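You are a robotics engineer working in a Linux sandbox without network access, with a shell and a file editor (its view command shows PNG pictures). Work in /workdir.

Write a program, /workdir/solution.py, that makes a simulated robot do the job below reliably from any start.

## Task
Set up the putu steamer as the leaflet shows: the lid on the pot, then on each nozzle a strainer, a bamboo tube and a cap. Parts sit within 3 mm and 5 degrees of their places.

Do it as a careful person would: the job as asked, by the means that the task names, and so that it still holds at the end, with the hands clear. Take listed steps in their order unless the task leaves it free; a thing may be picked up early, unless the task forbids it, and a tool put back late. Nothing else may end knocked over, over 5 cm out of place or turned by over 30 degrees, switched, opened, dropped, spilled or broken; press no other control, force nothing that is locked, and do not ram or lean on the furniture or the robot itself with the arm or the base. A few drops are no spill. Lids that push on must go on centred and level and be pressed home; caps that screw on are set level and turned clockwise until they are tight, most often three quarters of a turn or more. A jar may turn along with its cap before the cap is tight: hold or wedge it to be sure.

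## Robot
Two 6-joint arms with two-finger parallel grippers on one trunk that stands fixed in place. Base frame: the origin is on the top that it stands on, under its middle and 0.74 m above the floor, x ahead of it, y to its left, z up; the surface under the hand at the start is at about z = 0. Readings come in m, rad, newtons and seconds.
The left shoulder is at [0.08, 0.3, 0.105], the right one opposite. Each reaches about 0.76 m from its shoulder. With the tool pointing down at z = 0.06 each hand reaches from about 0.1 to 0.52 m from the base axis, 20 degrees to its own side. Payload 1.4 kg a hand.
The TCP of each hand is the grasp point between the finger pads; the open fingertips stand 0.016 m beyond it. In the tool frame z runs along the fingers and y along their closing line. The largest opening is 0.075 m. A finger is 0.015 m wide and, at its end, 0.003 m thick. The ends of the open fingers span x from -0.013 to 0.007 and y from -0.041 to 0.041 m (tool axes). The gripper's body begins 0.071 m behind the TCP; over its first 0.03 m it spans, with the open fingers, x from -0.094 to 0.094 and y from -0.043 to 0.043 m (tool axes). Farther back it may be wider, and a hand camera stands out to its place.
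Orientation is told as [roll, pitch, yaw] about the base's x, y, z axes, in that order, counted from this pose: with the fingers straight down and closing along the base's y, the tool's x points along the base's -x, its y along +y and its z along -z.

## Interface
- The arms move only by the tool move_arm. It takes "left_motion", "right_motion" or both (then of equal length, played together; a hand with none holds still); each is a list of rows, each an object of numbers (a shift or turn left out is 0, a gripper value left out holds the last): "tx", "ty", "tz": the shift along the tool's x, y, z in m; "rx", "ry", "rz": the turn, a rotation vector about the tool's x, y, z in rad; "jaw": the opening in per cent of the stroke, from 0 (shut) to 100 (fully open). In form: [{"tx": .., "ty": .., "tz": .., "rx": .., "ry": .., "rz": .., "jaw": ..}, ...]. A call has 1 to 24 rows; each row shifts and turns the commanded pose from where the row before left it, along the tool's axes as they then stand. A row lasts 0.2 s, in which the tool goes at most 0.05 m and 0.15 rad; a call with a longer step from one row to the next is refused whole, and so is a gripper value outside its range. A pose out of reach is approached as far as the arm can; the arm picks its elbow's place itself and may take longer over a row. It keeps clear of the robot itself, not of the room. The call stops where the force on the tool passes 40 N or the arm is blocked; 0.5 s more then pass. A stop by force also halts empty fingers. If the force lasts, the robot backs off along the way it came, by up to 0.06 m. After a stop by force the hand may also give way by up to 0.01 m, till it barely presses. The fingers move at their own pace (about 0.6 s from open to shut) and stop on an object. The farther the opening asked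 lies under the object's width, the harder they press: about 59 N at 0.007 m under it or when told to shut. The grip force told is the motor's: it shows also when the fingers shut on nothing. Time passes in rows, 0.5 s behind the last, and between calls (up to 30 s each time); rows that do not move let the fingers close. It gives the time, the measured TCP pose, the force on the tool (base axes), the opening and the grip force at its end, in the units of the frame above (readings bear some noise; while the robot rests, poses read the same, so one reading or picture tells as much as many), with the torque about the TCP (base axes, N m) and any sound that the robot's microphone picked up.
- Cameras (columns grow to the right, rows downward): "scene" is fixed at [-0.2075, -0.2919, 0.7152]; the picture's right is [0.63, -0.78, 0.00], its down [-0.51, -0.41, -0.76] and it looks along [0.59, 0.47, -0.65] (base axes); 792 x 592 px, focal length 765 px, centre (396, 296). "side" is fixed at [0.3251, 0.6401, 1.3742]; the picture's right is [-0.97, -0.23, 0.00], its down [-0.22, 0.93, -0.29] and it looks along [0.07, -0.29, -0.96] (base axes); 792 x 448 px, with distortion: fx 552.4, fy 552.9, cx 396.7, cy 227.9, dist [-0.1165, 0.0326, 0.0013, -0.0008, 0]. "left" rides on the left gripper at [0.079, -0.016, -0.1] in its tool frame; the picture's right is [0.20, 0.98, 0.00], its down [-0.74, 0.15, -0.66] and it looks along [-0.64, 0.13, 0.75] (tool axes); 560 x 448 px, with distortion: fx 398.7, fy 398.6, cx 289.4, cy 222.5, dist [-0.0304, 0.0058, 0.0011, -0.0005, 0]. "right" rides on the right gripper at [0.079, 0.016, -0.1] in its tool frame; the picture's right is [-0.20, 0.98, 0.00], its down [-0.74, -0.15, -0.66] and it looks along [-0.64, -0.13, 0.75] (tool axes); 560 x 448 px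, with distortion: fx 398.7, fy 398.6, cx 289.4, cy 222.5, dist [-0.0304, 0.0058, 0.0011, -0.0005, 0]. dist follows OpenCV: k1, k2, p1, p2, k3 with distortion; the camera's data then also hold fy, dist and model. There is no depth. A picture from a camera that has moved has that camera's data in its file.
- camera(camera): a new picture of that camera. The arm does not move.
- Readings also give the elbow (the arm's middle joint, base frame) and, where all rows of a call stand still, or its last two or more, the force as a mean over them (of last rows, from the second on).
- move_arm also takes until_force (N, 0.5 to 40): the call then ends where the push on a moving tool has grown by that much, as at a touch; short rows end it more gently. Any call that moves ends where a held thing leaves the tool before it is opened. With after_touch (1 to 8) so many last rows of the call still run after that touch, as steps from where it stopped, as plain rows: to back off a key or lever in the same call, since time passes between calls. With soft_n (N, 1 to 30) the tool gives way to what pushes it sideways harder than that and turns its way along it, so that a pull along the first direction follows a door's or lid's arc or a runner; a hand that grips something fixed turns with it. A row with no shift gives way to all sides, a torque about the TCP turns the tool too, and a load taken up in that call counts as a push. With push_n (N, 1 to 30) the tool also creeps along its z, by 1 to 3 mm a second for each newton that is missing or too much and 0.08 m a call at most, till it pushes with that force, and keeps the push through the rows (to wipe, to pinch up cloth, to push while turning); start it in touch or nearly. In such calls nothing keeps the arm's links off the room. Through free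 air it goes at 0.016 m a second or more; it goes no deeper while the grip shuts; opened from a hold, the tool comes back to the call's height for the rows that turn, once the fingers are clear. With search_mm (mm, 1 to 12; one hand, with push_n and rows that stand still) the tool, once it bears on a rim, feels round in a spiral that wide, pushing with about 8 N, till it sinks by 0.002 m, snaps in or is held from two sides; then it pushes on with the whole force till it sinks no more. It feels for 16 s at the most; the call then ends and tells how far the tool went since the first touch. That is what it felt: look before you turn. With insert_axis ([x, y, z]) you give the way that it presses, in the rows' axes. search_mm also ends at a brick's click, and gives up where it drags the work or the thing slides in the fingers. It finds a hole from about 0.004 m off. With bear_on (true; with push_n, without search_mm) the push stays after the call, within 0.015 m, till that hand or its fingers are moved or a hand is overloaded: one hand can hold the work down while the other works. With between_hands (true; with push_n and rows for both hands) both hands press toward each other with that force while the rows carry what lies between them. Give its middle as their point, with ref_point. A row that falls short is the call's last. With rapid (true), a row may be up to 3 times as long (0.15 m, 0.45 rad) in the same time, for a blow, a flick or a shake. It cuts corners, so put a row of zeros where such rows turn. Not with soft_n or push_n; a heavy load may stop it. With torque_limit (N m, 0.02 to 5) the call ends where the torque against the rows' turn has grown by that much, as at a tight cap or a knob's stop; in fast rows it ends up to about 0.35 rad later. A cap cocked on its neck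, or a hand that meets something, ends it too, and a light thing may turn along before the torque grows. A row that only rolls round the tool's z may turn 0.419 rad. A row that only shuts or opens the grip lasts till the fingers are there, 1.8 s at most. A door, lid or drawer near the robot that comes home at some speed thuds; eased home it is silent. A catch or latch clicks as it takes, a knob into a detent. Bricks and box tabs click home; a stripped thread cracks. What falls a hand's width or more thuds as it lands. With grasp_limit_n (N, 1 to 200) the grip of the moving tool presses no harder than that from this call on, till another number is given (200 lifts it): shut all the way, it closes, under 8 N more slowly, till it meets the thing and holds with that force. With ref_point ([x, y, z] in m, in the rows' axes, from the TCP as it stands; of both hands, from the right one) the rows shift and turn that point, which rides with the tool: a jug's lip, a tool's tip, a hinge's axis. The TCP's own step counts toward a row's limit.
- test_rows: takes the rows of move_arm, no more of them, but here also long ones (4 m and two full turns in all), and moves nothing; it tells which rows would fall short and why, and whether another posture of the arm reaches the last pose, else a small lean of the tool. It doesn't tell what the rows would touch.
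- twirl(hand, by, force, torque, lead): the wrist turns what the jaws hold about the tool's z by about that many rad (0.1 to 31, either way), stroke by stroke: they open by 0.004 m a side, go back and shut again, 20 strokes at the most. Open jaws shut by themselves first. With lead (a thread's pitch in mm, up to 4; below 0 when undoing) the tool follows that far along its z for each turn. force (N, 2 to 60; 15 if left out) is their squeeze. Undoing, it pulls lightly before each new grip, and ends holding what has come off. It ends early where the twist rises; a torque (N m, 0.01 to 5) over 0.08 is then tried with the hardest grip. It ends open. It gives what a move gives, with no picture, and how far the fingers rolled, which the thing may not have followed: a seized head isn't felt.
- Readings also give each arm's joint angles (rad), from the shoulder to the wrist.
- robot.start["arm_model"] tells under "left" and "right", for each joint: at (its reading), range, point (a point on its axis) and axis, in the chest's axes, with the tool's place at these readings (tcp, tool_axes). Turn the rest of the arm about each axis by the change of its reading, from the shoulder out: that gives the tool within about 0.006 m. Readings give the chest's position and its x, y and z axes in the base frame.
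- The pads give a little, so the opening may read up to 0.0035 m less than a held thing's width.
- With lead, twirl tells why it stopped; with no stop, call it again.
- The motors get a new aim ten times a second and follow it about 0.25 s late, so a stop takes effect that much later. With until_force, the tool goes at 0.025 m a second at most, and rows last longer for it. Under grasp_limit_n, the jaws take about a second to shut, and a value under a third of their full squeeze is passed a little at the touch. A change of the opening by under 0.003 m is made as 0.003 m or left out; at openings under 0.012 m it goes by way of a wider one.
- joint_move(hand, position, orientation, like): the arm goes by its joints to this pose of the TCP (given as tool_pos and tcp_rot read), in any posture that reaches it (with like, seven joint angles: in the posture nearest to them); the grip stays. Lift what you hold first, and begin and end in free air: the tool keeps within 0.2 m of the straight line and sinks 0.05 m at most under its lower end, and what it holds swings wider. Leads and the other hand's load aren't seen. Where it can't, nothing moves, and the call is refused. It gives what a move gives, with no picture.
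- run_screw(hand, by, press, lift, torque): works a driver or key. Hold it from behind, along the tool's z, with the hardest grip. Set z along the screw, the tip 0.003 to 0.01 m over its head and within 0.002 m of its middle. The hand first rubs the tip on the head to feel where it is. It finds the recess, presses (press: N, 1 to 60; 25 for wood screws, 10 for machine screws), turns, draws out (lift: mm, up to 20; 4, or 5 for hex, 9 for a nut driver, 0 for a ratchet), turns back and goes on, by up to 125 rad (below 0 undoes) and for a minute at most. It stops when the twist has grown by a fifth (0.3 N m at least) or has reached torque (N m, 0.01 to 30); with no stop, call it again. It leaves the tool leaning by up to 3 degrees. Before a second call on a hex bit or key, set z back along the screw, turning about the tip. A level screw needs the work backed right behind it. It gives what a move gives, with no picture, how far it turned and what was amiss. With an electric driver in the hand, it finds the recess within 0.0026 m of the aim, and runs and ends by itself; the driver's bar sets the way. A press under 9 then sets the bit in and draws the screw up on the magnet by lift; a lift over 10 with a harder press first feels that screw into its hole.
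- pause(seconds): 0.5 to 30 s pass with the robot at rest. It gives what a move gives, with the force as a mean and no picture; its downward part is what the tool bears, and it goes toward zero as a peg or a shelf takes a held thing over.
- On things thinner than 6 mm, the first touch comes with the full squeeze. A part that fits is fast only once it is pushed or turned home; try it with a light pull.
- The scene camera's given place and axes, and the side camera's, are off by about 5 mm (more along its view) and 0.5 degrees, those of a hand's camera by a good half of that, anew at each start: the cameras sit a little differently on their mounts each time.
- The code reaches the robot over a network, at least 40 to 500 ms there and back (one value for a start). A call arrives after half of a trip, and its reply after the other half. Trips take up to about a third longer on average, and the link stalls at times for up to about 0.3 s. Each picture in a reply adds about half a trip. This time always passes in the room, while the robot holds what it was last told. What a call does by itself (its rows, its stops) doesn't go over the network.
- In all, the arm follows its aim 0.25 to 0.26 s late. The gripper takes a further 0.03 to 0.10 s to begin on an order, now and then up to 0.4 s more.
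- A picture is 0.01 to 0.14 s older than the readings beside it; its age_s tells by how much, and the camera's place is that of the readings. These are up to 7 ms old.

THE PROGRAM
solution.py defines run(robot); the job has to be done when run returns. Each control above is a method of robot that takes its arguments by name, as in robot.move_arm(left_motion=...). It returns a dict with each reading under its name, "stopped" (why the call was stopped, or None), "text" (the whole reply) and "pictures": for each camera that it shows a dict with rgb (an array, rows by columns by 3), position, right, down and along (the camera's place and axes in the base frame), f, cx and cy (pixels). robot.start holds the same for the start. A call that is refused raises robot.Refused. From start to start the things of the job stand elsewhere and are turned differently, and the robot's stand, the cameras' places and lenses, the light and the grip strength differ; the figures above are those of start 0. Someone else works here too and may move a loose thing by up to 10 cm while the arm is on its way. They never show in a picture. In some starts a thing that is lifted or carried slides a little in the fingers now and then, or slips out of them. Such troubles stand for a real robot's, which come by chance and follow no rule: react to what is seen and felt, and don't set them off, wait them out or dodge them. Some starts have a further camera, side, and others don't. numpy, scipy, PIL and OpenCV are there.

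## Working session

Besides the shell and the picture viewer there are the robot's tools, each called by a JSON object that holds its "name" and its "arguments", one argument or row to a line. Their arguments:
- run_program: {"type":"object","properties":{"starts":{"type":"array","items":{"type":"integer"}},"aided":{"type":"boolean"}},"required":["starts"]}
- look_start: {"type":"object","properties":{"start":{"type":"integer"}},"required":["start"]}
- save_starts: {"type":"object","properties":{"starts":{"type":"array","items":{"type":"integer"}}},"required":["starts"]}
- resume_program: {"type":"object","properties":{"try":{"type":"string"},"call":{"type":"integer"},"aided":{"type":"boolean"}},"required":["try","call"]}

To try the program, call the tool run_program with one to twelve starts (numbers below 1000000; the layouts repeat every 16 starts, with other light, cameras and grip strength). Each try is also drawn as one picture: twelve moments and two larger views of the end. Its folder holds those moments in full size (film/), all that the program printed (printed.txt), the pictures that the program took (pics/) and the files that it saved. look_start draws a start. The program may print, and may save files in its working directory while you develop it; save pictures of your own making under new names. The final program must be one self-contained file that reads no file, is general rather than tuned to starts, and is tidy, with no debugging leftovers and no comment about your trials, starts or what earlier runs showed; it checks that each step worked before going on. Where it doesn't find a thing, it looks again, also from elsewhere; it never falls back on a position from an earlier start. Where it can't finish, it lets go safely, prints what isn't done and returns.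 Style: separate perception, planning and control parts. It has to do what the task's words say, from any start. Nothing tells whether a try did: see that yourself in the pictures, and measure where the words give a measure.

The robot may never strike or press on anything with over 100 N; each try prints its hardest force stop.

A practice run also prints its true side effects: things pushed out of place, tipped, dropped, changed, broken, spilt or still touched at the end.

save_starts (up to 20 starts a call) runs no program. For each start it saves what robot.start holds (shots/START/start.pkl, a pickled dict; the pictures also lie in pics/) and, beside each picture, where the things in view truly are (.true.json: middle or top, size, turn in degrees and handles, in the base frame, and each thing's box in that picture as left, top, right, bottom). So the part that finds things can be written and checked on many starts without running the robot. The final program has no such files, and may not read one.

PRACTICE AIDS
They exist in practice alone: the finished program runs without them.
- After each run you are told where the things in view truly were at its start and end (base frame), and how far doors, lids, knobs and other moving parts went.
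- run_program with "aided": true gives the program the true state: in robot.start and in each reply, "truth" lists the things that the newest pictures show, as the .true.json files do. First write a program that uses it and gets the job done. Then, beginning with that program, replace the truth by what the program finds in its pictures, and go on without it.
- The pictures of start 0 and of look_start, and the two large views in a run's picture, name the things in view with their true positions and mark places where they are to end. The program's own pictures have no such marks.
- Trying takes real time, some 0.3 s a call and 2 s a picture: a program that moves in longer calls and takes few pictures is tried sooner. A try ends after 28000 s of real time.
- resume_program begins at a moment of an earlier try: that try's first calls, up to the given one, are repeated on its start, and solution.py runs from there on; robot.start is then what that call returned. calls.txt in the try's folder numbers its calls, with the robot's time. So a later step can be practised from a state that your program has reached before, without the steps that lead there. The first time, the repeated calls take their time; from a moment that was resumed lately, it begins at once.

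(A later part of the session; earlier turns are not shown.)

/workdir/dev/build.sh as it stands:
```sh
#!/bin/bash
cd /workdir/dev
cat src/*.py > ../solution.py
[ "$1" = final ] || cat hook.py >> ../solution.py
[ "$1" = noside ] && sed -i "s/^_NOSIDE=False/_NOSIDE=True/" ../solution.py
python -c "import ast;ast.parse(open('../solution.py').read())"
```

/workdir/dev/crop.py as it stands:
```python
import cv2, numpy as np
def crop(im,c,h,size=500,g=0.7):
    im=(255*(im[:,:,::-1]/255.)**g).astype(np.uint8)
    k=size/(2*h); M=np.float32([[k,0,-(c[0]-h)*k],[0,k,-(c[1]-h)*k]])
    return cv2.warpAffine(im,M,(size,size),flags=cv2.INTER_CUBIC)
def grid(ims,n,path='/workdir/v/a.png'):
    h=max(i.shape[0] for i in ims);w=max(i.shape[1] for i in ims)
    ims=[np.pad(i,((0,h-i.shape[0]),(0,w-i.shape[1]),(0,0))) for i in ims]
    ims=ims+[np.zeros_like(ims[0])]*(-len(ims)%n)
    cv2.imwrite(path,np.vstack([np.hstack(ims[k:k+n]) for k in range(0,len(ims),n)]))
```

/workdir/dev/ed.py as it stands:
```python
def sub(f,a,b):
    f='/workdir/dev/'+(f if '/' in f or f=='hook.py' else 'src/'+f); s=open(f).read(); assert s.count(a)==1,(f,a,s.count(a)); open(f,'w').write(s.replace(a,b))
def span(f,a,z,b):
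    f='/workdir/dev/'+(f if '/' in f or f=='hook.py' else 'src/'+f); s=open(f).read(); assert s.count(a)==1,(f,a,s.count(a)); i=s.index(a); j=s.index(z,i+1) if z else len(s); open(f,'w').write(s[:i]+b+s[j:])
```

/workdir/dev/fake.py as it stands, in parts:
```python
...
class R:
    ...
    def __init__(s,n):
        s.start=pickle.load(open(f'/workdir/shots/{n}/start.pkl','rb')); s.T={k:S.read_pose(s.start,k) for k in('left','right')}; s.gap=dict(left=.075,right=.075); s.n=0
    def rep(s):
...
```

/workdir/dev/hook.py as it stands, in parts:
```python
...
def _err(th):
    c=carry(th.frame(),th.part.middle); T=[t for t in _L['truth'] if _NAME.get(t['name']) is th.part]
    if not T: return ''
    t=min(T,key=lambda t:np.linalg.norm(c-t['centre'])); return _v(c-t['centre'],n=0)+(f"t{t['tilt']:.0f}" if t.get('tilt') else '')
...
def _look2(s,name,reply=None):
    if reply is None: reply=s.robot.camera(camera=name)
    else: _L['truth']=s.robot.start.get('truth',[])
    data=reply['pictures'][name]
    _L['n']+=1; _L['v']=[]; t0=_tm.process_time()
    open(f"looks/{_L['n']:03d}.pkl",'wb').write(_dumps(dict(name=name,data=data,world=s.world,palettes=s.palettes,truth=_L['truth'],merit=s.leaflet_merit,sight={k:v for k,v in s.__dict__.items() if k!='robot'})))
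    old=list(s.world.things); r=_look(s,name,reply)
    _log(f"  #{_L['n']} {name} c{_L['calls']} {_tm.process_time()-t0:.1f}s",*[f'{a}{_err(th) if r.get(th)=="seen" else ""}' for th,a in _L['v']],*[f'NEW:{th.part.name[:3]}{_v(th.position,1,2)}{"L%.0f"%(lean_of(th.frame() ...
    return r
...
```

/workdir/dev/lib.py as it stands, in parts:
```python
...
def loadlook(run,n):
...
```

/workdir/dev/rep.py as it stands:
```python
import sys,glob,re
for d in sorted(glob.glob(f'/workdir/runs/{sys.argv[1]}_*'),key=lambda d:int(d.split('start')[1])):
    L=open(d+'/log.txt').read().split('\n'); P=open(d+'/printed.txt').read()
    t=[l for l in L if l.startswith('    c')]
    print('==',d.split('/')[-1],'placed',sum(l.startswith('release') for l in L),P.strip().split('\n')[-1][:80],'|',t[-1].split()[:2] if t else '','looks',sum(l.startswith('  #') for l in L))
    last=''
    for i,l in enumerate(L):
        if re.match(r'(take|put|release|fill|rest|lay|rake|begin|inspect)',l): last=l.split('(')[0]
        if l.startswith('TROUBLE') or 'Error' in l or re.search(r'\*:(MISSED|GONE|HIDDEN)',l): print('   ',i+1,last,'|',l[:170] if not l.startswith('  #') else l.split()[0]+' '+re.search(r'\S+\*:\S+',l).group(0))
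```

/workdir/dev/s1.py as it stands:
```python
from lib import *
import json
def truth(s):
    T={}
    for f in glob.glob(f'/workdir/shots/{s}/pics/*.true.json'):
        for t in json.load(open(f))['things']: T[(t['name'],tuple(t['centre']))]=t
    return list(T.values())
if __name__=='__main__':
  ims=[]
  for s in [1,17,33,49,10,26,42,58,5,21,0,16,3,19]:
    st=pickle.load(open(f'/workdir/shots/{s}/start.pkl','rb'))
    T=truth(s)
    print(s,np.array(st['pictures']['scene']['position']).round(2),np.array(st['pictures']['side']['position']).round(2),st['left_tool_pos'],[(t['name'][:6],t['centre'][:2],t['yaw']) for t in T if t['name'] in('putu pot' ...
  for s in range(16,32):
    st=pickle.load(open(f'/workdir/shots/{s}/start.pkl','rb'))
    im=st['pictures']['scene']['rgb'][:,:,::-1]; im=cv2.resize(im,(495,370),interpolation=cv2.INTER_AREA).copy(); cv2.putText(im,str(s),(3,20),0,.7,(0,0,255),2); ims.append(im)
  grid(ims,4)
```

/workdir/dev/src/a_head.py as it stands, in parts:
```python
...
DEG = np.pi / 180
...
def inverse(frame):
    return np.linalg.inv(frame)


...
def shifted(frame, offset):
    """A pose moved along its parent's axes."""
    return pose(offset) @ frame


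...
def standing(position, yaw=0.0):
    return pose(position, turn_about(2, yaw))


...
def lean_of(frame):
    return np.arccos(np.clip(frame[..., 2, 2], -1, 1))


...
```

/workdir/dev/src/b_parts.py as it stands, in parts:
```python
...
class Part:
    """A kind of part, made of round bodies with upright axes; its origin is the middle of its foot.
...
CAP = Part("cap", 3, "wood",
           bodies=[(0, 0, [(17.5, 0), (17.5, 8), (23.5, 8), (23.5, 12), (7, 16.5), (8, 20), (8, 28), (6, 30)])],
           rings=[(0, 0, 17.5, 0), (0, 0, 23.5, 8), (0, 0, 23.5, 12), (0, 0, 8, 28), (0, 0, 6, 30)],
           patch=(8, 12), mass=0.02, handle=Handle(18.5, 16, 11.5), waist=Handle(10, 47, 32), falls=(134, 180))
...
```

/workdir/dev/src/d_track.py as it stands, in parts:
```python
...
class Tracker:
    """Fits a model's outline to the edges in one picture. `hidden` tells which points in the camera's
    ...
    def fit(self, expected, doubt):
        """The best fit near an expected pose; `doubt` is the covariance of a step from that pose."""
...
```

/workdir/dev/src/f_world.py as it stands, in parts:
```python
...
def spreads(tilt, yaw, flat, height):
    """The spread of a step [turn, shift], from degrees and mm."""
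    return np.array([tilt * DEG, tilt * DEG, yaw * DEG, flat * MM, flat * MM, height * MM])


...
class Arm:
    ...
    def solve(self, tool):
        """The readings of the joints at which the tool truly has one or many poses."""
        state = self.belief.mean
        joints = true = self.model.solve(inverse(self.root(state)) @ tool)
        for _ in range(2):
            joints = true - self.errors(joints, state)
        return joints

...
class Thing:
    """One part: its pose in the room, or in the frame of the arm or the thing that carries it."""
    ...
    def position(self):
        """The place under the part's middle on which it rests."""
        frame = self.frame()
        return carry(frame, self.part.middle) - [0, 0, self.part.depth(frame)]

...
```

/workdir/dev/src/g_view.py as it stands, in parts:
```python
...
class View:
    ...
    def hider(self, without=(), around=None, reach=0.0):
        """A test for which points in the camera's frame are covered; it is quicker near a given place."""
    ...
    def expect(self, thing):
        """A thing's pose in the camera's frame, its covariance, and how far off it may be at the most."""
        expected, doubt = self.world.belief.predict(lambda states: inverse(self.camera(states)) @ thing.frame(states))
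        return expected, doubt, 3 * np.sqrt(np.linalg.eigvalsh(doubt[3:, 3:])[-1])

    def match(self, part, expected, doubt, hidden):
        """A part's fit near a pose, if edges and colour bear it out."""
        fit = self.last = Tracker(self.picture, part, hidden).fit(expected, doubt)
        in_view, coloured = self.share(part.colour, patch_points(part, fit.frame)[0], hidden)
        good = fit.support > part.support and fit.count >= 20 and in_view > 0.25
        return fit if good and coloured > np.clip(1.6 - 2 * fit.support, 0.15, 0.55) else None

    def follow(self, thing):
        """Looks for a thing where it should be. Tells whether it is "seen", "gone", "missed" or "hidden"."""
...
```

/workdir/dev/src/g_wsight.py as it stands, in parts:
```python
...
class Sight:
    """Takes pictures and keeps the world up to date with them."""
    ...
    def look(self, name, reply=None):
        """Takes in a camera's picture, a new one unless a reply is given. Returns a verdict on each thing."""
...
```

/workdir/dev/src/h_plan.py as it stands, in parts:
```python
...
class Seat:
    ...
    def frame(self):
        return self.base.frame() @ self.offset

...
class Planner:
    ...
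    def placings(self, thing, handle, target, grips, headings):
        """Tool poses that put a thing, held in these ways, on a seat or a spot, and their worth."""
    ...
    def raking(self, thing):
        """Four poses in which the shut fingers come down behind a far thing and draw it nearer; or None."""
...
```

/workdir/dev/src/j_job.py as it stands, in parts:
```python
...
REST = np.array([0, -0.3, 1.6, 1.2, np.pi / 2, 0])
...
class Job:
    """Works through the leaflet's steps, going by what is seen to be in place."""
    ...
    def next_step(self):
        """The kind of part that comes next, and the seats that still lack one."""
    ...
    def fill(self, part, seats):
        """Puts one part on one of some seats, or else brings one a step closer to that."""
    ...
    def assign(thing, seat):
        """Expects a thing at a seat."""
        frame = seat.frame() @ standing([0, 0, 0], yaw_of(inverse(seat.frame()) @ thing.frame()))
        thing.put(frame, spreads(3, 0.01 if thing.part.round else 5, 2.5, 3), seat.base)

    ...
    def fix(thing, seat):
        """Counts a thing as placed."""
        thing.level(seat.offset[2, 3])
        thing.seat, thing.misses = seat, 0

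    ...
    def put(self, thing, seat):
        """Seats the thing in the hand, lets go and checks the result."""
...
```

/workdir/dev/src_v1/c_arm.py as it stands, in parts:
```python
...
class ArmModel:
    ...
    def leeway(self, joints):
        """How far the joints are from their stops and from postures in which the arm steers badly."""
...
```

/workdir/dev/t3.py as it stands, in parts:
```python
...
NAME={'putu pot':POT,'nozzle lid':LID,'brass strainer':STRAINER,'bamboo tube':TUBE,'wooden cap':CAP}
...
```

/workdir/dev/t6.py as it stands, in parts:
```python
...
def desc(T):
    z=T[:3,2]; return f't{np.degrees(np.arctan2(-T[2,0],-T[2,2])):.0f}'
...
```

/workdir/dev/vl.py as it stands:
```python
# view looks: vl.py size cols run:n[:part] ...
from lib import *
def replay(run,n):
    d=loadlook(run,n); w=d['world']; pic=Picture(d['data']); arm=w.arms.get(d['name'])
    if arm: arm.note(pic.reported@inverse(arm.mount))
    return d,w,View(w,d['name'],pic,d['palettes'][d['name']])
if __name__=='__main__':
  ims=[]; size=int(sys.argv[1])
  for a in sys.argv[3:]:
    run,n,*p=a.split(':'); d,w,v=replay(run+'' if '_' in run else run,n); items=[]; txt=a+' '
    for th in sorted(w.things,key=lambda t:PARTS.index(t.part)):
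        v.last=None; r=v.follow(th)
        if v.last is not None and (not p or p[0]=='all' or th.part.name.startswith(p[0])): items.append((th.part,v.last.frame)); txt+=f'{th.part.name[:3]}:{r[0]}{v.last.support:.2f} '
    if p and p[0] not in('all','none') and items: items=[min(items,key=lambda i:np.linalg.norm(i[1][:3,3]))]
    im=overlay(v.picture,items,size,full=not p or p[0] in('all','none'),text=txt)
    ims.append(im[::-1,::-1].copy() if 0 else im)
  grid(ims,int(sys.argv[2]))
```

```bash
cd /workdir/dev; python - <<'E'
from ed import *
sub('hook.py',"{_err(th)}'' for th","{_err(th)}' for th")
E
./build.sh; cat lib.py; time python fake.py 0 12; cat /tmp/fake/log.txt | cut -c1-220
```

```text
import glob, pickle, os, sys, time
for f in sorted(glob.glob('/workdir/dev/src/*.py')): exec(compile(open(f).read(),f,'exec'))
from crop import crop, grid
from base import fk, ik, IDX
np.set_printoptions(precision=4,suppress=True,linewidth=170)
def loadlog(run): return pickle.load(open(f'/workdir/runs/{run}/log.pkl','rb'))
def overlay(pic,items,size=400,full=False,text=''):
    U=[pic.project(carry(fr,np.vstack([m.outline(inverse(fr)[:3,3],np.linalg.norm(fr[:3,3])/pic.focal[0]*4)[0],m.spots]))) for m,fr in items]
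    U=np.vstack(U) if U else np.zeros((0,2)); U=U[pic.contains(U,0)]
    if full or not len(U): c=np.array([pic.width,pic.height])/2; h=pic.width/2
    else: c=(U.min(0)+U.max(0))/2; h=(U.max(0)-U.min(0)).max()/2+8
    im=crop(pic.rgb,c,h,size)
    for u in (U-c+h)*size/(2*h): cv2.circle(im,tuple(int(round(x*16)) for x in u),14,(0,0,255),-1,cv2.LINE_AA,4)
    cv2.putText(im,text,(3,14),0,.45,(255,255,255),1,cv2.LINE_AA); return im
class _U(pickle.Unpickler):
    def persistent_load(s,n): return globals()[n]
def loadlook(run,n):
    d='/workdir/runs/'+run.replace('.','_start')
    d=_U(open(f'{d}/looks/{int(n):03d}.pkl','rb')).load()
    for th in d['world'].things:
        if not hasattr(th,'attitude'): th.attitude=np.eye(4)
    for k,p in d['palettes'].items():
        if not hasattr(p,'samples'): p.samples=np.tile(p.table,(100,1))
    return d
Setback: no lid is found
begin (cpu 0)
  #1 scene c0 4.4s NEW:lid[0.62 0.30 0.00] NEW:pot[0.38 0.14 0.00] NEW:tub[0.28 0.30 0.00] NEW:tub[0.17 -0.03 0.00] NEW:tub[0.46 -0.02 0.00] NEW:cap[0.24 -0.10 0.00] NEW:cap[0.20 0.25 0.00] NEW:cap[0.35 -0.18 0.00] NEW:s
  #2 side c0 2.5s lid:0.74 pot:0.96 tub:0.78 tub:0.68 tub:0.74 cap:0.63 cap:0.59 NEW:str[0.44 0.42 0.00] NEW:str[0.54 0.45 0.00] DEL:str[0.44 0.44 0.00]
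  #3 left c0 1.3s lid:HIDDEN0.48 NEW:str[0.41 0.33 -0.00] NEW:str[0.44 0.42 0.00] DEL:str[0.42 0.34 0.00] DEL:str[0.44 0.42 0.00]
  #4 right c0 0.8s cap:HIDDEN0.97
    c1 0s l m8 at[317.3 295.5 149.8] t-4 err F[0 0 0] gap75.0 
  #5 left c2 1.8s tub:MISSED0.00 tub:MISSED0.00 str:GONE0.00 DEL:str[0.41 0.33 -0.00]
    c3 0s l j0 at[317.3 295.5 149.8] t-4 err F[0 0 0] gap75.0 
    c4 0s l m12 at[319.0 297.9 255.3] t34 err[-0.0 0.0 0.0] F[0 0 0] gap75.0 
  #6 left c5 1.2s
    c6 0s r m8 at[321.0 -297.4 151.8] t-5 err F[0 0 0] gap75.0 
  #7 right c7 0.8s cap:MISSED0.00 cap:MISSED0.00
    c8 0s r j0 at[321.0 -297.4 151.8] t-5 err F[0 0 0] gap75.0 
    c9 0s r m12 at[328.7 -300.0 254.4] t35 err[-0.0 -0.0 0.0] F[0 0 0] gap75.0 
  #8 right c10 0.6s
  #9 scene c11 4.0s lid:0.55 pot:0.75 tub:0.84 tub:0.79 tub:0.81 cap:0.76 cap:0.64 str:0.97 NEW:str[0.41 0.33 0.00]
  #10 side c12 2.7s lid:0.59 pot:0.73 tub:0.64 tub:0.68 tub:0.74 cap:0.63 cap:0.59 str:0.98 str:0.66 NEW:str[0.54 0.45 0.00] DEL:str[0.54 0.45 0.00]
    c13 0s l m15 at[214.9 209.6 135.1] t1 err[-0.0 0.0 0.0] F[0 0 0] gap75.0 
  #11 left c14 1.5s tub:MISSED0.00 tub:MISSED0.00 cap:MISSED0.00 cap:MISSED0.00 str:MISSED0.00 str:MISSED0.00 str:MISSED0.00 str:MISSED0.00
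    c15 0s l m13 at[295.9 284.3 153.3] t-0 err[-0.0 0.0 0.0] F[0 0 0] gap75.0 
    c16 0s l m13 at[383.7 398.5 144.8] t-1 err[0.0 0.0 0.0] F[0 0 0] gap75.0 
  #12 left c17 1.2s str:MISSED0.00 str:MISSED0.00 str:MISSED0.00 str:MISSED0.00
    c18 0s l m17 at[255.9 103.9 194.9] t9 err[0.0 0.0 0.0] F[0 0 0] gap75.0 
  #13 left c19 2.1s pot:MISSED0.00 pot:MISSED0.00 tub:MISSED0.00 tub:MISSED0.00 tub:MISSED0.00 tub:MISSED0.00 cap:MISSED0.00 cap:MISSED0.00
    c20 0s l m11 at[131.3 -38.6 139.9] t6 err[0.0 0.0 0.0] F[0 0 0] gap75.0 
  #14 left c21 1.2s tub:MISSED0.00 tub:MISSED0.00 cap:MISSED0.00 cap:MISSED0.00 cap:MISSED0.00 cap:MISSED0.00
    c22 0s l m17 at[320.8 196.6 161.3] t7 err[0.0 0.0 0.0] F[0 0 0] gap75.0 
  #15 left c23 1.6s tub:MISSED0.00 tub:MISSED0.00
    c24 0s l m15 at[351.8 105.5 163.1] t12 err[0.0 0.0 0.0] F[0 0 0] gap75.0 
    c25 0s l m15 at[348.2 -2.5 125.1] t15 err[0.0 0.0 0.0] F[0 0 0] gap75.0 
  #16 left c26 1.6s tub:MISSED0.00 tub:MISSED0.00 cap:MISSED0.00 cap:MISSED0.00 cap:MISSED0.00 cap:MISSED0.00
    c27 0s l m19 at[392.4 367.0 151.6] t2 err[0.0 0.0 0.0] F[0 0 0] gap75.0 
  #17 left c28 1.4s lid:MISSED0.00 lid:MISSED0.00 str:MISSED0.00 str:MISSED0.00
    c29 0s l m13 at[344.5 131.7 154.0] t9 err[0.0 0.0 0.0] F[0 0 0] gap75.0 
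    c30 0s l m13 at[151.1 -9.4 155.4] t15 err[0.0 0.0 0.0] F[0 0 0] gap75.0 
  #18 left c31 1.8s tub:MISSED0.00 tub:MISSED0.00 cap:MISSED0.00 cap:MISSED0.00 cap:MISSED0.00 cap:MISSED0.00 DEL:cap[0.24 -0.10 0.00]
fill lid (cpu 43)
  #19 scene c32 2.4s tub:0.82 tub:0.82 tub:0.81 cap:0.64 NEW:cap[0.23 -0.10 0.00] NEW:str[0.41 0.33 0.00] DEL:str[0.41 0.33 0.00]
  #20 side c33 2.9s lid:0.61 tub:0.65 tub:0.69 tub:0.73 cap:0.59 cap:0.60 str:0.98 str:0.98 str:0.66
TROUBLE no lid is found
recover (cpu 48)
    c34 0s l m10 at[151.6 -2.2 209.4] t15 err[0.0 0.0 0.0] F[0 0 0] gap75.0 
Traceback (most recent call last):
  File "/workdir/solution.py", line 1840, in do
    if self.step():
       ~~~~~~~~~^^
  File "/workdir/solution.py", line 1860, in step
    self.fill(part, seats)
    ~~~~~~~~~^^^^^^^^^^^^^
  File "/workdir/solution.py", line 2301, in g
    return f(s,*a,**k)
  File "/workdir/solution.py", line 1902, in fill
    raise Trouble(f"no {part.name} is found" if seats else "the pot isn't found")
solution.Trouble: no lid is found

During handling of the above exception, another exception occurred:

Traceback (most recent call last):
  File "/workdir/solution.py", line 2311, in run
    try: _run(_R(robot))
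         ~~~~^^^^^^^^^^^
  File "/workdir/solution.py", line 2230, in run
    job.do()
    ~~~~~~^^
  File "/workdir/solution.py", line 1846, in do
    self.recover()
    ~~~~~~~~~~~~^^
  File "/workdir/solution.py", line 2301, in g
    return f(s,*a,**k)
  File "/workdir/solution.py", line 2216, in recover
    self.sight.look(arm.side)
    ~~~~~~~~~~~~~~~^^^^^^^^^^
  File "/workdir/solution.py", line 2268, in _look2
    if reply is None: reply=s.robot.camera(camera=name)
                            ~~~~~~~~~~~~~~^^^^^^^^^^^^^
  File "/workdir/solution.py", line 2256, in f
    _L['calls']+=1; r=getattr(s.r,name)(**k)
                      ~~~~~~~~~~~~~~~~~^^^^^
  File "/workdir/dev/fake.py", line 26, in camera
    if s.n>int(sys.argv[2]): raise SystemExit
                             ^^^^^^^^^^^^^^^^
SystemExit

real	0m38.471s
user	0m47.633s
sys	0m1.309s
```

```bash
cd /workdir/dev; cat > /tmp/r1.py <<'E'
import sys; sys.path.insert(0,'/workdir/dev')
from lib import *
from vl import replay
class Rb:
    start={'pictures':{}}
def relook(run,n,upset=None,drop=None):
    d=loadlook(run,n); w=d['world']
    s=Sight(Rb,w); s.palettes=d['palettes']; s.leaflet_merit=1; s.upset=bool(upset)
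    old=list(w.things); t=time.time()
    r=s.look(d['name'],{'pictures':{d['name']:d['data']}})
    print(run,n,d['name'],f'{time.time()-t:.1f}s',[(th.part.name[:3],v) for th,v in r.items() if v!='hidden'],'NEW',[(th.part.name,th.position.round(3),round(lean_of(th.frame())/DEG)) for th in w.things if th not in old],'DEL',[(th.part.name,th.position.round(3)) for th in old if th not in w.things])
    return d,w,s
if __name__=='__main__':
    relook('011.9',54)
    for n in (84,85,159,169,245):
        d,w,s=relook('010.8',n,True); print('   ',[(t['name'],np.round(t['centre'],3),t.get('tilt')) for t in d['truth'] if 'tube' in t['name']])
E
python /tmp/r1.py
```

```text
011.9 54 left 0.2s [('str', 'seen')] NEW [] DEL []
010.8 84 scene 0.6s [('lid', 'seen'), ('tub', 'seen'), ('cap', 'seen'), ('cap', 'seen'), ('str', 'seen')] NEW [] DEL []
    [('bamboo tube', array([ 0.111, -0.188,  0.023]), 90), ('bamboo tube', array([0.439, 0.2  , 0.118]), 0), ('bamboo tube', array([0.063, 0.085, 0.04 ]), 0)]
010.8 85 side 0.9s [('lid', 'seen'), ('tub', 'seen'), ('tub', 'seen'), ('cap', 'seen'), ('str', 'seen'), ('str', 'seen')] NEW [('tube', array([ 0.108, -0.192,  0.   ]), 90)] DEL []
    [('bamboo tube', array([ 0.111, -0.188,  0.023]), 90), ('bamboo tube', array([0.439, 0.2  , 0.118]), 0), ('bamboo tube', array([0.063, 0.085, 0.04 ]), 0)]
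010.8 159 side 1.0s [('lid', 'seen'), ('tub', 'seen'), ('tub', 'seen'), ('cap', 'seen'), ('cap', 'seen')] NEW [('tube', array([ 0.108, -0.188,  0.   ]), 90)] DEL []
    [('bamboo tube', array([ 0.11 , -0.189,  0.022]), 90), ('bamboo tube', array([0.439, 0.2  , 0.118]), 0), ('bamboo tube', array([0.396, 0.299, 0.118]), 0)]
010.8 169 left 2.8s [] NEW [('tube', array([ 0.105, -0.19 , -0.   ]), 90)] DEL [('tube', array([ 0.116, -0.208,  0.   ]))]
    [('bamboo tube', array([ 0.11 , -0.189,  0.022]), 90), ('bamboo tube', array([0.439, 0.2  , 0.118]), 0), ('bamboo tube', array([0.396, 0.299, 0.118]), 0)]
010.8 245 side 1.0s [('lid', 'seen'), ('tub', 'seen'), ('cap', 'seen'), ('cap', 'seen'), ('cap', 'seen'), ('str', 'seen')] NEW [('tube', array([ 0.104, -0.192,  0.   ]), 90)] DEL []
    [('bamboo tube', array([ 0.11 , -0.189,  0.022]), 90), ('bamboo tube', array([0.439, 0.2  , 0.118]), 0), ('bamboo tube', array([0.396, 0.299, 0.118]), 0)]
```

```bash
cd /workdir/dev; cat > /tmp/r2.py <<'E'
import sys,re; sys.path.insert(0,'/workdir/dev')
from lib import *
from vl import replay
for run in ('011.5','011.12','010.0'):
    try: L=open('/workdir/runs/'+run.replace('.','_start')+'/log.txt').read().split('\n')
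    except Exception as e: print(e); continue
    out=[]
    for l in L:
        m=re.match(r'  #(\d+) (\w+).*cap\*:(\d\.\d+)',l)
        if m and m.group(2) in('left','right'):
            d,w,v=replay(run,m.group(1)); th=[t for t in w.things if isinstance(t.carrier,Arm)][0]
            r=v.follow(th); out.append(f'{m.group(3)}>{v.last.support:.2f}{r[0]}')
    print(run,*out)
E
python /tmp/r2.py; cat t6.py | head -40; ls /workdir/runs | tr '\n' ' '
```

```text
011.5 0.84>0.74s 0.85>0.74s 0.80>0.70s 0.85>0.86s 0.88>0.77s 0.83>0.73s 0.81>0.72s 0.80>0.71s 0.86>0.86s 0.80>0.80s 0.67>0.67s 0.67>0.67s 0.69>0.69s 0.87>0.74s 0.76>0.64s 0.74>0.63s 0.80>0.80s
[Errno 2] No such file or directory: '/workdir/runs/011_start12/log.txt'
[Errno 2] No such file or directory: '/workdir/runs/010_start0/log.txt'
from lib import *
from t3 import NAME
from s1 import truth
def truthworld(s):
    st=pickle.load(open(f'/workdir/shots/{s}/start.pkl','rb')); w=World(st)
    for t in truth(s):
        p=NAME.get(t['name'])
        if p is None: w.leaflet=standing([*t['centre'][:2],0],t['yaw']*DEG); continue
        th=Thing(p,w.belief,standing([*t['centre'][:2],0],(t['yaw']+90)*DEG),spreads(.1,2,1,.3)); th.confirmed=True; w.things.append(th)
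    for a in w.arms.values(): w.belief.mean[a.sag]=-a.SAG
    return w
def desc(T):
    z=T[:3,2]; return f't{np.degrees(np.arctan2(-T[2,0],-T[2,2])):.0f}'
if __name__=='__main__':
  for s in range(16):
    w=truthworld(s); t0=time.time(); pl={k:Planner(w,a) for k,a in w.arms.items()}; pot=w.of(POT)[0]; lid=w.of(LID)[0]; out=[]
    def do(th,seat):
        sc,g=pl['left'].grip(th,seat)
        if sc<0:
            sr,g=pl['right'].grip(th,seat); out.append(f'[{th.part.name} {th.position[:2].round(2)} R:{sr:.1f}]')
        else: out.append(f'{sc:.1f}{desc(g)}')
        th.put(seat.frame(),spreads(1,1,1,1)); th.seat=seat
    do(lid,Seat(pot,standing([0,0,.067],yaw_of(lid.frame())),.008))
    S=w.of(STRAINER);Tb=w.of(TUBE);C=w.of(CAP)
    for k in range(3): do(S[k],Seat(lid,standing([*NOZZLES[k]*MM,.023]),.008))
    for k in range(3): do(Tb[k],Seat(lid,standing([*NOZZLES[k]*MM,.011]),.025,[S[k]]))
    for k in range(3): do(C[k],Seat(Tb[k],standing([0,0,.072]),.008))
    print(s,*out,f'{time.time()-t0:.1f}s')
002_start0 003_start0 004_start0 005_start0 005_start12 005_start5 007_start0 007_start16 008_start0 009_start2 009_start3 009_start4 009_start6 009_start7 009_start8 010_start11 010_start12 010_start13 010_start2 010_start6 010_start7 010_start8 010_start9 011_start10 011_start14 011_start15 011_start5 011_start9 
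```

```bash
cd /workdir/dev; grep -n "cap\*" /workdir/runs/011_start5/log.txt | cut -c1-60 | head -8; python vl.py 450 3 $(grep "cap\*" /workdir/runs/011_start5/log.txt | awk '{print "011.5:" substr($1,2) ":cap"}' | sed -n '1p;2p;14p')
```

```text
314:  #103 left c249 0.3s cap*:0.84[-8 -2 1]t1
318:  #104 left c252 0.3s tub:0.77[-7 -1 0] cap*:0.85[-7 -0 
321:  #105 left c255 0.3s tub:0.74[-7 -1 0] cap*:0.80[-8 0 1
324:  #106 left c257 0.3s tub:0.75x19[-8 -1 0] cap*:0.85[-8 
343:  #112 left c271 0.2s cap*:0.88[-7 -1 0]
348:  #113 left c275 0.3s tub:0.84[-7 0 -0] cap:0.88[-7 -0 0
353:  #114 left c280 0.3s tub:0.76[-7 0 -0] cap:0.94[-7 0 0]
360:  #115 left c286 0.3s tub:0.79[-7 0 -0] cap:0.89[-7 0 0]
```

View /workdir/v/a.png

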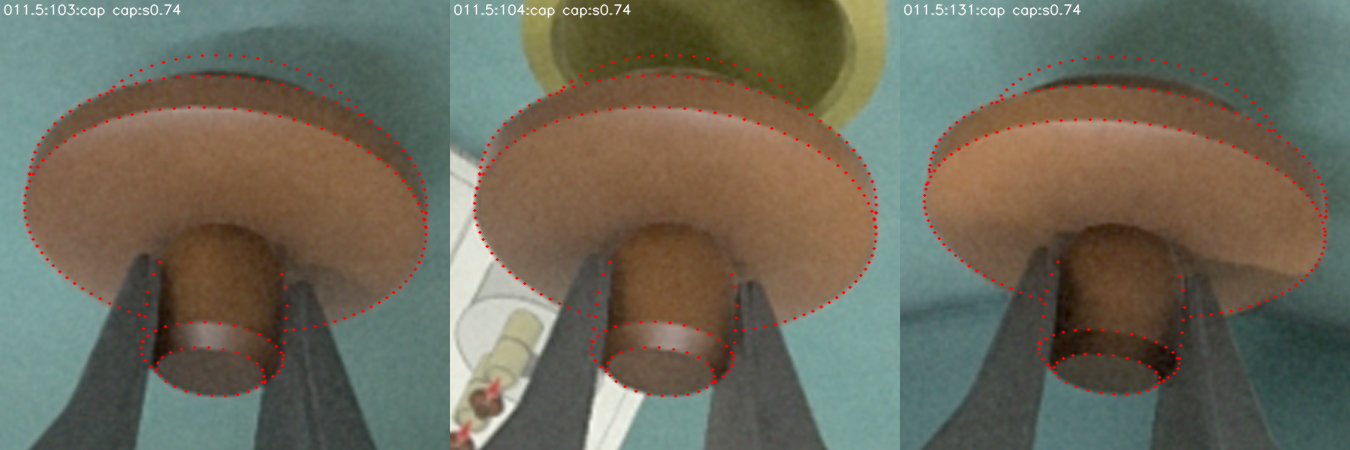

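```bash
cd /workdir/dev; cat > /tmp/r2.py <<'E'
import sys,re; sys.path.insert(0,'/workdir/dev')
from lib import *
import lib
from vl import replay
def mk(foot,rings):
    return Part("cap", 3, "wood",bodies=[(0, 0, foot+[(23.5, 8), (23.5, 12), (7, 16.5), (8, 20), (8, 28), (6, 30)])],rings=rings+[(0, 0, 23.5, 8), (0, 0, 23.5, 12), (0, 0, 8, 28), (0, 0, 6, 30)],patch=(8, 12))
alts={'none':mk([(13,0),(13,8)],[])}
for r0,r1,z in ((15,17.5,3),(14,17.5,3),(13,17.5,3),(14,17.5,8),(15,17.5,8),(14,18,4),(13,17.5,2)):
    alts[(r0,r1,z)]=mk([(r0,0),(r1,z),(r1,8)],[(0,0,r0,0)]+([(0,0,r1,z)] if z<8 else []))
res={k:[] for k in alts}
for run in ('011.5','011.14','010.12'):
    L=open('/workdir/runs/'+run.replace('.','_start')+'/log.txt').read().split('\n')
    for l in L:
        m=re.match(r'  #(\d+) (\w+).*cap\*:(\d\.\d+)',l)
        if m and m.group(2) in('left','right'):
            d,w,v=replay(run,m.group(1)); th=[t for t in w.things if isinstance(t.carrier,Arm)][0]
            e,db,sc=v.expect(th); h=v.hider([th])
            for k,p in alts.items():
                f=Tracker(v.picture,p,h).fit(e,db); res[k].append((f.support,f.count))
for k,r in res.items(): r=np.array(r); print(k,r.mean(0),(r[:,0]*r[:,1]).mean())
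E
python /tmp/r2.py
```

```text
none [  0.8274 220.7073] 182.6944035238499
(15, 17.5, 3) [  0.7942 244.7317] 193.69454462794286
(14, 17.5, 3) [  0.7944 239.3415] 189.42515681540183
(13, 17.5, 3) [  0.8097 229.3902] 185.60099153475142
(14, 17.5, 8) [  0.8101 228.878 ] 185.28736302702393
(15, 17.5, 8) [  0.8127 235.    ] 190.93628941267116
(14, 18, 4) [  0.811  232.7561] 188.47595831971663
(13, 17.5, 2) [  0.8162 237.8537] 194.14448317287122
```

```bash
cd /workdir/dev; python - <<'E'
from ed import *
sub('b_parts.py',"[(17.5, 0), (17.5, 8), (23.5, 8)","[(13.5, 0), (17.5, 2.2), (17.5, 8), (23.5, 8)")
sub('b_parts.py',"rings=[(0, 0, 17.5, 0), (0, 0, 23.5, 8)","rings=[(0, 0, 17.5, 2.2), (0, 0, 23.5, 8)")
E
cat > t9.py <<'E'
from t6 import *
class Rb:
    def __init__(s,n): s.start=pickle.load(open(f'/workdir/shots/{n}/start.pkl','rb'))
def truthjob(s):
    j=Job(Rb(s)); w=j.world
    for t in truth(s):
        p=NAME.get(t['name'])
        if p is None: w.leaflet=standing([*t['centre'][:2],0],t['yaw']*DEG); continue
        th=Thing(p,w.belief,standing([*t['centre'][:2],0],(t['yaw']+90)*DEG),spreads(.1,2,1,.3)); th.confirmed=True; w.things.append(th); w.footprints.append(th.position)
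    for a in w.arms.values(): w.belief.mean[a.sag]=-a.SAG; a.joints=REST.copy()
    j.sight.look_round=lambda:None
    return j
if __name__=='__main__':
  for s in map(int,sys.argv[1:]):
    j=truthjob(s); out=[]; t0=time.time()
    def carry_out(plan):
        j.hand=plan.hand; th=plan.thing
        tools,worth=plan.hand.planner.placings(th,th.handle,plan.target,plan.grip,plan.target.headings)
        out.append(f'{plan.hand.arm.side[0]}{th.part.name[:3]}{desc(plan.grip)}'+('' if isinstance(plan.target,Seat) else f'>{plan.target.place[:2].round(2)}'))
        th.put(tools[worth.argmax()]@inverse(plan.grip),spreads(1,1,1,1))
        if isinstance(plan.target,Seat): j.assign(th,plan.target); j.fix(th,plan.target)
    def rake(hand,th):
        way=hand.planner.raking(th); d=way[2][:3,3]-way[1][:3,3]; z=way[1][:3,2]
        out.append(f'RAKE{hand.arm.side[0]}{th.part.name[:3]}{th.position[:2].round(3)} tilt{np.degrees(np.arccos(-z[2])):.0f} lee{hand.arm.model.leeway(hand.arm.solve(way)).min():.2f}')
        th.put(shifted(th.frame(),d*.85),spreads(.1,1,1,.1))
    j.carry_out=carry_out; j.rake=rake
    try:
        for _ in range(16):
            p,seats=j.next_step()
            if not p: break
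            j.fill(p,seats)
    except Trouble as e: out.append('TROUBLE '+str(e))
    print(s,*out,f'{time.time()-t0:.1f}s')
E
python t9.py 0 1 2 3 4 5 6 7 8 9 10 11 12 13 14 15
```

```text
0 llidt25 lstrt15 lstrt15 lstrt10 ltubt25 ltubt25 ltubt25 lcapt30 lcapt35 lcapt25 15.2s
1 RAKEllid[ 0.729 -0.06 ] tilt50 lee0.36 rlidt55 rstrt40 lstrt35 RAKElstr[0.758 0.181] tilt54 lee0.32 lstrt50 ltubt25 ltubt25 ltubt25 lcapt30 lcapt30 lcapt25 16.6s
2 llidt40 lstrt15 lstrt30 lstrt5 ltubt25 ltubt25 ltubt25 lcapt30 lcapt35 lcapt25 13.9s
3 llidt45 lstrt20 lstrt40 lstrt40 ltubt30 ltubt25 ltubt25 lcapt30 lcapt30 lcapt25 13.3s
4 llidt35 lstrt10 lstrt10 lstrt15 ltubt25 ltubt25 ltubt25 lcapt30 lcapt30 lcapt30 14.9s
5 llidt25 lstrt15 lstrt15 lstrt5 ltubt25 ltubt25 ltubt25 lcapt30 lcapt30 lcapt-30 17.6s
6 llidt45 lstrt15 lstrt10 lstrt25 ltubt25 ltubt25 ltubt25 lcapt25 lcapt25 lcapt25 15.9s
7 llidt45 lstrt15 lstrt10 lstrt20 ltubt25 ltubt25 ltubt25 lcapt30 lcapt30 lcapt30 15.5s
8 llidt35 lstrt15 lstrt15 lstrt-0 ltubt25 ltubt25 ltubt25 lcapt30 lcapt30 lcapt30 17.1s
9 llidt35 lstrt15 lstrt10 lstrt40 ltubt25 ltubt30 ltubt25 lcapt30 lcapt30 lcapt30 13.0s
10 llidt55 lstrt25 lstrt35 lstrt15 ltubt30 ltubt30 ltubt25 lcapt35 lcapt35 rcapt30 13.1s
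11 llidt20 lstrt15 lstrt15 lstrt5 ltubt25 ltubt25 ltubt25 lcapt30 lcapt30 lcapt30 18.6s
12 llidt30 lstrt15 lstrt15 lstrt25 ltubt25 ltubt25 ltubt15 lcapt30 lcapt25 lcapt25 14.2s
13 llidt20 lstrt15 lstrt20 lstrt10 ltubt25 ltubt25 ltubt20 lcapt30 lcapt30 lcapt25 17.4s
14 llidt50 lstrt15 lstrt15 lstrt25 ltubt25 ltubt25 ltubt25 lcapt30 lcapt30 lcapt30 12.6s
15 llidt40 lstrt15 lstrt10 lstrt15 ltubt25 ltubt25 ltubt25 lcapt30 lcapt30 lcapt30 16.8s
```

```bash
cd /workdir/dev; ./build.sh
```

```text
(no output)
```

{"name": "run_program", "arguments": {
  "starts": [1,10,8],
  "aided": true
}}

```text
start 1: the program ran to its end; ended at 895 s after 455 calls; force stops 0; side effects: none; picture: runs/012_start1/film.png
truly, at the start (base frame, m): putu pot middle [0.4, 0.193, 0.038], turned -8.0 degrees; nozzle lid middle [0.729, -0.06, 0.019], turned 170.0 degrees; brass strainer middle [0.453, -0.147, 0.007], turned 133.0 degrees; bamboo tube middle [0.155, -0.041, 0.04], turned -170.0 degrees; wooden cap middle [0.192, 0.042, 0.015], turned -8.0 degrees; brass strainer middle [0.593, 0.167, 0.007], turned 57.0 degrees; bamboo tube middle [0.252, -0.049, 0.04], turned -72.0 degrees; wooden cap middle [0.202, 0.2, 0.015], turned -86.0 degrees; brass strainer middle [0.758, 0.181, 0.007], turned 173.0 degrees; bamboo tube middle [0.391, -0.014, 0.04], turned -118.0 degrees; wooden cap middle [0.073, 0.09, 0.015], turned -134.0 degrees; steamer leaflet middle [0.473, -0.346, 0.133], turned -170.0 degrees
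truly, at the end (base frame, m): putu pot middle [0.4, 0.193, 0.038], turned -8.0 degrees; nozzle lid middle [0.401, 0.193, 0.086], turned -150.0 degrees; bamboo tube middle [0.433, 0.246, 0.118], turned -110.0 degrees; wooden cap middle [0.434, 0.138, 0.165], turned 28.0 degrees; bamboo tube middle [0.433, 0.139, 0.118], turned -36.0 degrees; wooden cap middle [0.34, 0.193, 0.165], turned -123.0 degrees; bamboo tube middle [0.34, 0.193, 0.118], turned -94.0 degrees; wooden cap middle [0.434, 0.247, 0.165], turned -25.0 degrees; steamer leaflet middle [0.473, -0.346, 0.133], turned -170.0 degrees
The steamer is set up.

start 10: the program ran to its end; ended at 739 s after 339 calls; force stops 0; side effects: none; picture: runs/012_start10/film.png
truly, at the start (base frame, m): putu pot middle [0.394, 0.001, 0.038], turned 179.0 degrees; nozzle lid middle [0.664, -0.042, 0.019], turned 174.0 degrees; brass strainer middle [0.201, -0.08, 0.007], turned 50.0 degrees; bamboo tube middle [0.189, -0.174, 0.04], turned 168.0 degrees; wooden cap middle [0.327, 0.201, 0.015], turned 47.0 degrees; brass strainer middle [0.634, 0.126, 0.007], turned -12.0 degrees; bamboo tube middle [0.125, -0.003, 0.04], turned 143.0 degrees; wooden cap middle [0.417, -0.158, 0.015], turned 142.0 degrees; brass strainer middle [0.506, 0.143, 0.007], turned 107.0 degrees; bamboo tube middle [0.186, 0.172, 0.04], turned 3.0 degrees; wooden cap middle [0.219, -0.001, 0.015], turned 1.0 degrees; steamer leaflet middle [0.444, -0.347, 0.133], turned -172.0 degrees
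truly, at the end (base frame, m): putu pot middle [0.396, -0.001, 0.038], turned 179.0 degrees; nozzle lid middle [0.396, -0.003, 0.086], turned 174.0 degrees; brass strainer middle [0.346, 0.034, 0.097], turned 111.0 degrees; bamboo tube middle [0.391, -0.064, 0.118], turned -168.0 degrees; wooden cap middle [0.453, 0.022, 0.165], turned 35.0 degrees; bamboo tube middle [0.453, 0.023, 0.118], turned -170.0 degrees; wooden cap middle [0.417, -0.158, 0.015], turned 142.0 degrees; bamboo tube middle [0.346, 0.034, 0.118], turned -33.0 degrees; wooden cap middle [0.392, -0.064, 0.165], turned 12.0 degrees; steamer leaflet middle [0.444, -0.347, 0.133], turned -172.0 degrees
Setback: the planned grip on the lid doesn't fit any more
Setback: the left arm finds no clear way
Setback: the left arm finds no clear way
Setback: the left arm finds no clear way
Setback: the left arm finds no clear way
Setback: the left arm finds no clear way
Setback: the left arm finds no clear way
Setback: the left arm finds no clear way
Setback: the left arm finds no clear way
Not in place: 1 of 3 caps.

start 8: the program ran to its end; ended at 526 s after 299 calls; force stops 0; side effects: none; picture: runs/012_start8/film.png
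truly, at the start (base frame, m): putu pot middle [0.389, 0.238, 0.038], turned 46.0 degrees; nozzle lid middle [0.646, 0.315, 0.019], turned -128.0 degrees; brass strainer middle [0.265, 0.098, 0.007], turned 18.0 degrees; bamboo tube middle [0.179, 0.024, 0.04], turned 54.0 degrees; wooden cap middle [0.257, -0.025, 0.015], turned 170.0 degrees; brass strainer middle [0.424, 0.442, 0.007], turned -101.0 degrees; bamboo tube middle [0.534, 0.146, 0.04], turned 22.0 degrees; wooden cap middle [0.411, -0.058, 0.015], turned -26.0 degrees; brass strainer middle [0.47, 0.372, 0.007], turned -148.0 degrees; bamboo tube middle [0.063, 0.085, 0.04], turned -127.0 degrees; wooden cap middle [0.43, 0.051, 0.015], turned 170.0 degrees; steamer leaflet middle [0.683, -0.032, 0.133], turned -135.0 degrees
truly, at the end (base frame, m): putu pot middle [0.389, 0.238, 0.038], turned 46.0 degrees; nozzle lid middle [0.388, 0.236, 0.086], turned -138.0 degrees; bamboo tube middle [0.407, 0.296, 0.118], turned 113.0 degrees; wooden cap middle [0.43, 0.19, 0.165], turned -142.0 degrees; bamboo tube middle [0.43, 0.191, 0.118], turned 21.0 degrees; wooden cap middle [0.408, 0.297, 0.165], turned 22.0 degrees; bamboo tube middle [0.327, 0.223, 0.118], turned -18.0 degrees; wooden cap middle [0.328, 0.222, 0.165], turned -178.0 degrees
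The steamer is set up.
```

```bash
cd /workdir/dev; python rep.py 012; grep -n -B12 -A6 -m1 "no clear way" ../runs/012_start10/log.txt | cut -c1-200
```

```text
== 012_start1 placed 10 The steamer is set up. | ['c453', '893s'] looks 183
== 012_start8 placed 10 The steamer is set up. | ['c297', '525s'] looks 121
== 012_start10 placed 9 Not in place: 1 of 3 caps. | ['c339', '738s'] looks 165
    31 take lid[0.663 -0.041 -0.000]  | TROUBLE the planned grip on the lid doesn't fit any more
    391 take cap[0.416 -0.155 -0.000]  | TROUBLE the left arm finds no clear way
    400 take cap[0.416 -0.155 -0.000]  | TROUBLE the left arm finds no clear way
    409 take cap[0.417 -0.155 -0.000]  | TROUBLE the left arm finds no clear way
    418 take cap[0.417 -0.155 -0.000]  | TROUBLE the left arm finds no clear way
    427 take cap[0.417 -0.154 -0.000]  | TROUBLE the left arm finds no clear way
    436 take cap[0.417 -0.154 -0.000]  | TROUBLE the left arm finds no clear way
    445 take cap[0.417 -0.154 -0.000]  | TROUBLE the left arm finds no clear way
    454 take cap[0.417 -0.154 -0.000]  | TROUBLE the left arm finds no clear way
379-    c294 569s l m8 at[446.4 26.3 185.8] t35 err[-0.2 -0.8 3.4] F[1 -2 2] gap14.7 
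380-  #124 left c295 0.3s tub:0.79[-1 3 0] cap:HIDDEN0.89 cap*:0.85[-1 3 0]
381-      miss [0.3 -0.9 0.3] lean 0.5
382-release cap[0.452 0.025 0.150] seat0 (cpu 84)
383-    c296 572s l m1 at[446.2 26.6 185.5] t35 err[-0.9 -0.5 2.2] F[0 -0 -1] gap27.8 
384-    c297 574s l m8 at[436.0 30.0 218.0] t35 err[-0.9 -0.2 0.9] F[-0 1 -1] gap27.8 
385-  #125 left c298 0.4s cap:HIDDEN0.84 cap:0.88[-1 3 -0]
386-      miss [0.1 -1.1 -0.2] lean 0.6
387-fill cap (cpu 85)
388-  #126 scene c299 0.4s lid:0.94[-1 3 -0] tub:0.72[-1 3 0] tub:0.87[-2 2 0] cap:0.78[-1 2 0] cap:0.63[-1 3 -0]
389-  #127 side c300 0.2s lid:1.00[-1 3 -0] cap:0.56[-1 3 -0]
390-take cap[0.416 -0.155 -0.000] (cpu 86)
391:TROUBLE the left arm finds no clear way
392-recover (cpu 100)
393-  #128 left c301 0.2s cap:HIDDEN0.84 cap:0.88[-1 3 0]
394-  #129 scene c302 0.3s lid:0.92[-1 4 -0] tub:0.73[-1 3 0] tub:0.85[-1 2 0] cap:0.77[-1 3 0] cap:0.64[-1 3 -0]
395-  #130 side c303 0.2s lid:1.00[-1 4 -0] cap:0.60[-1 3 -0]
396-fill cap (cpu 101)
397-  #131 scene c304 0.3s lid:0.92[-1 4 -0] tub:0.73[-1 3 0] tub:0.83[-1 2 0] cap:0.74[-1 3 0] cap:0.62[-1 3 -0]
```

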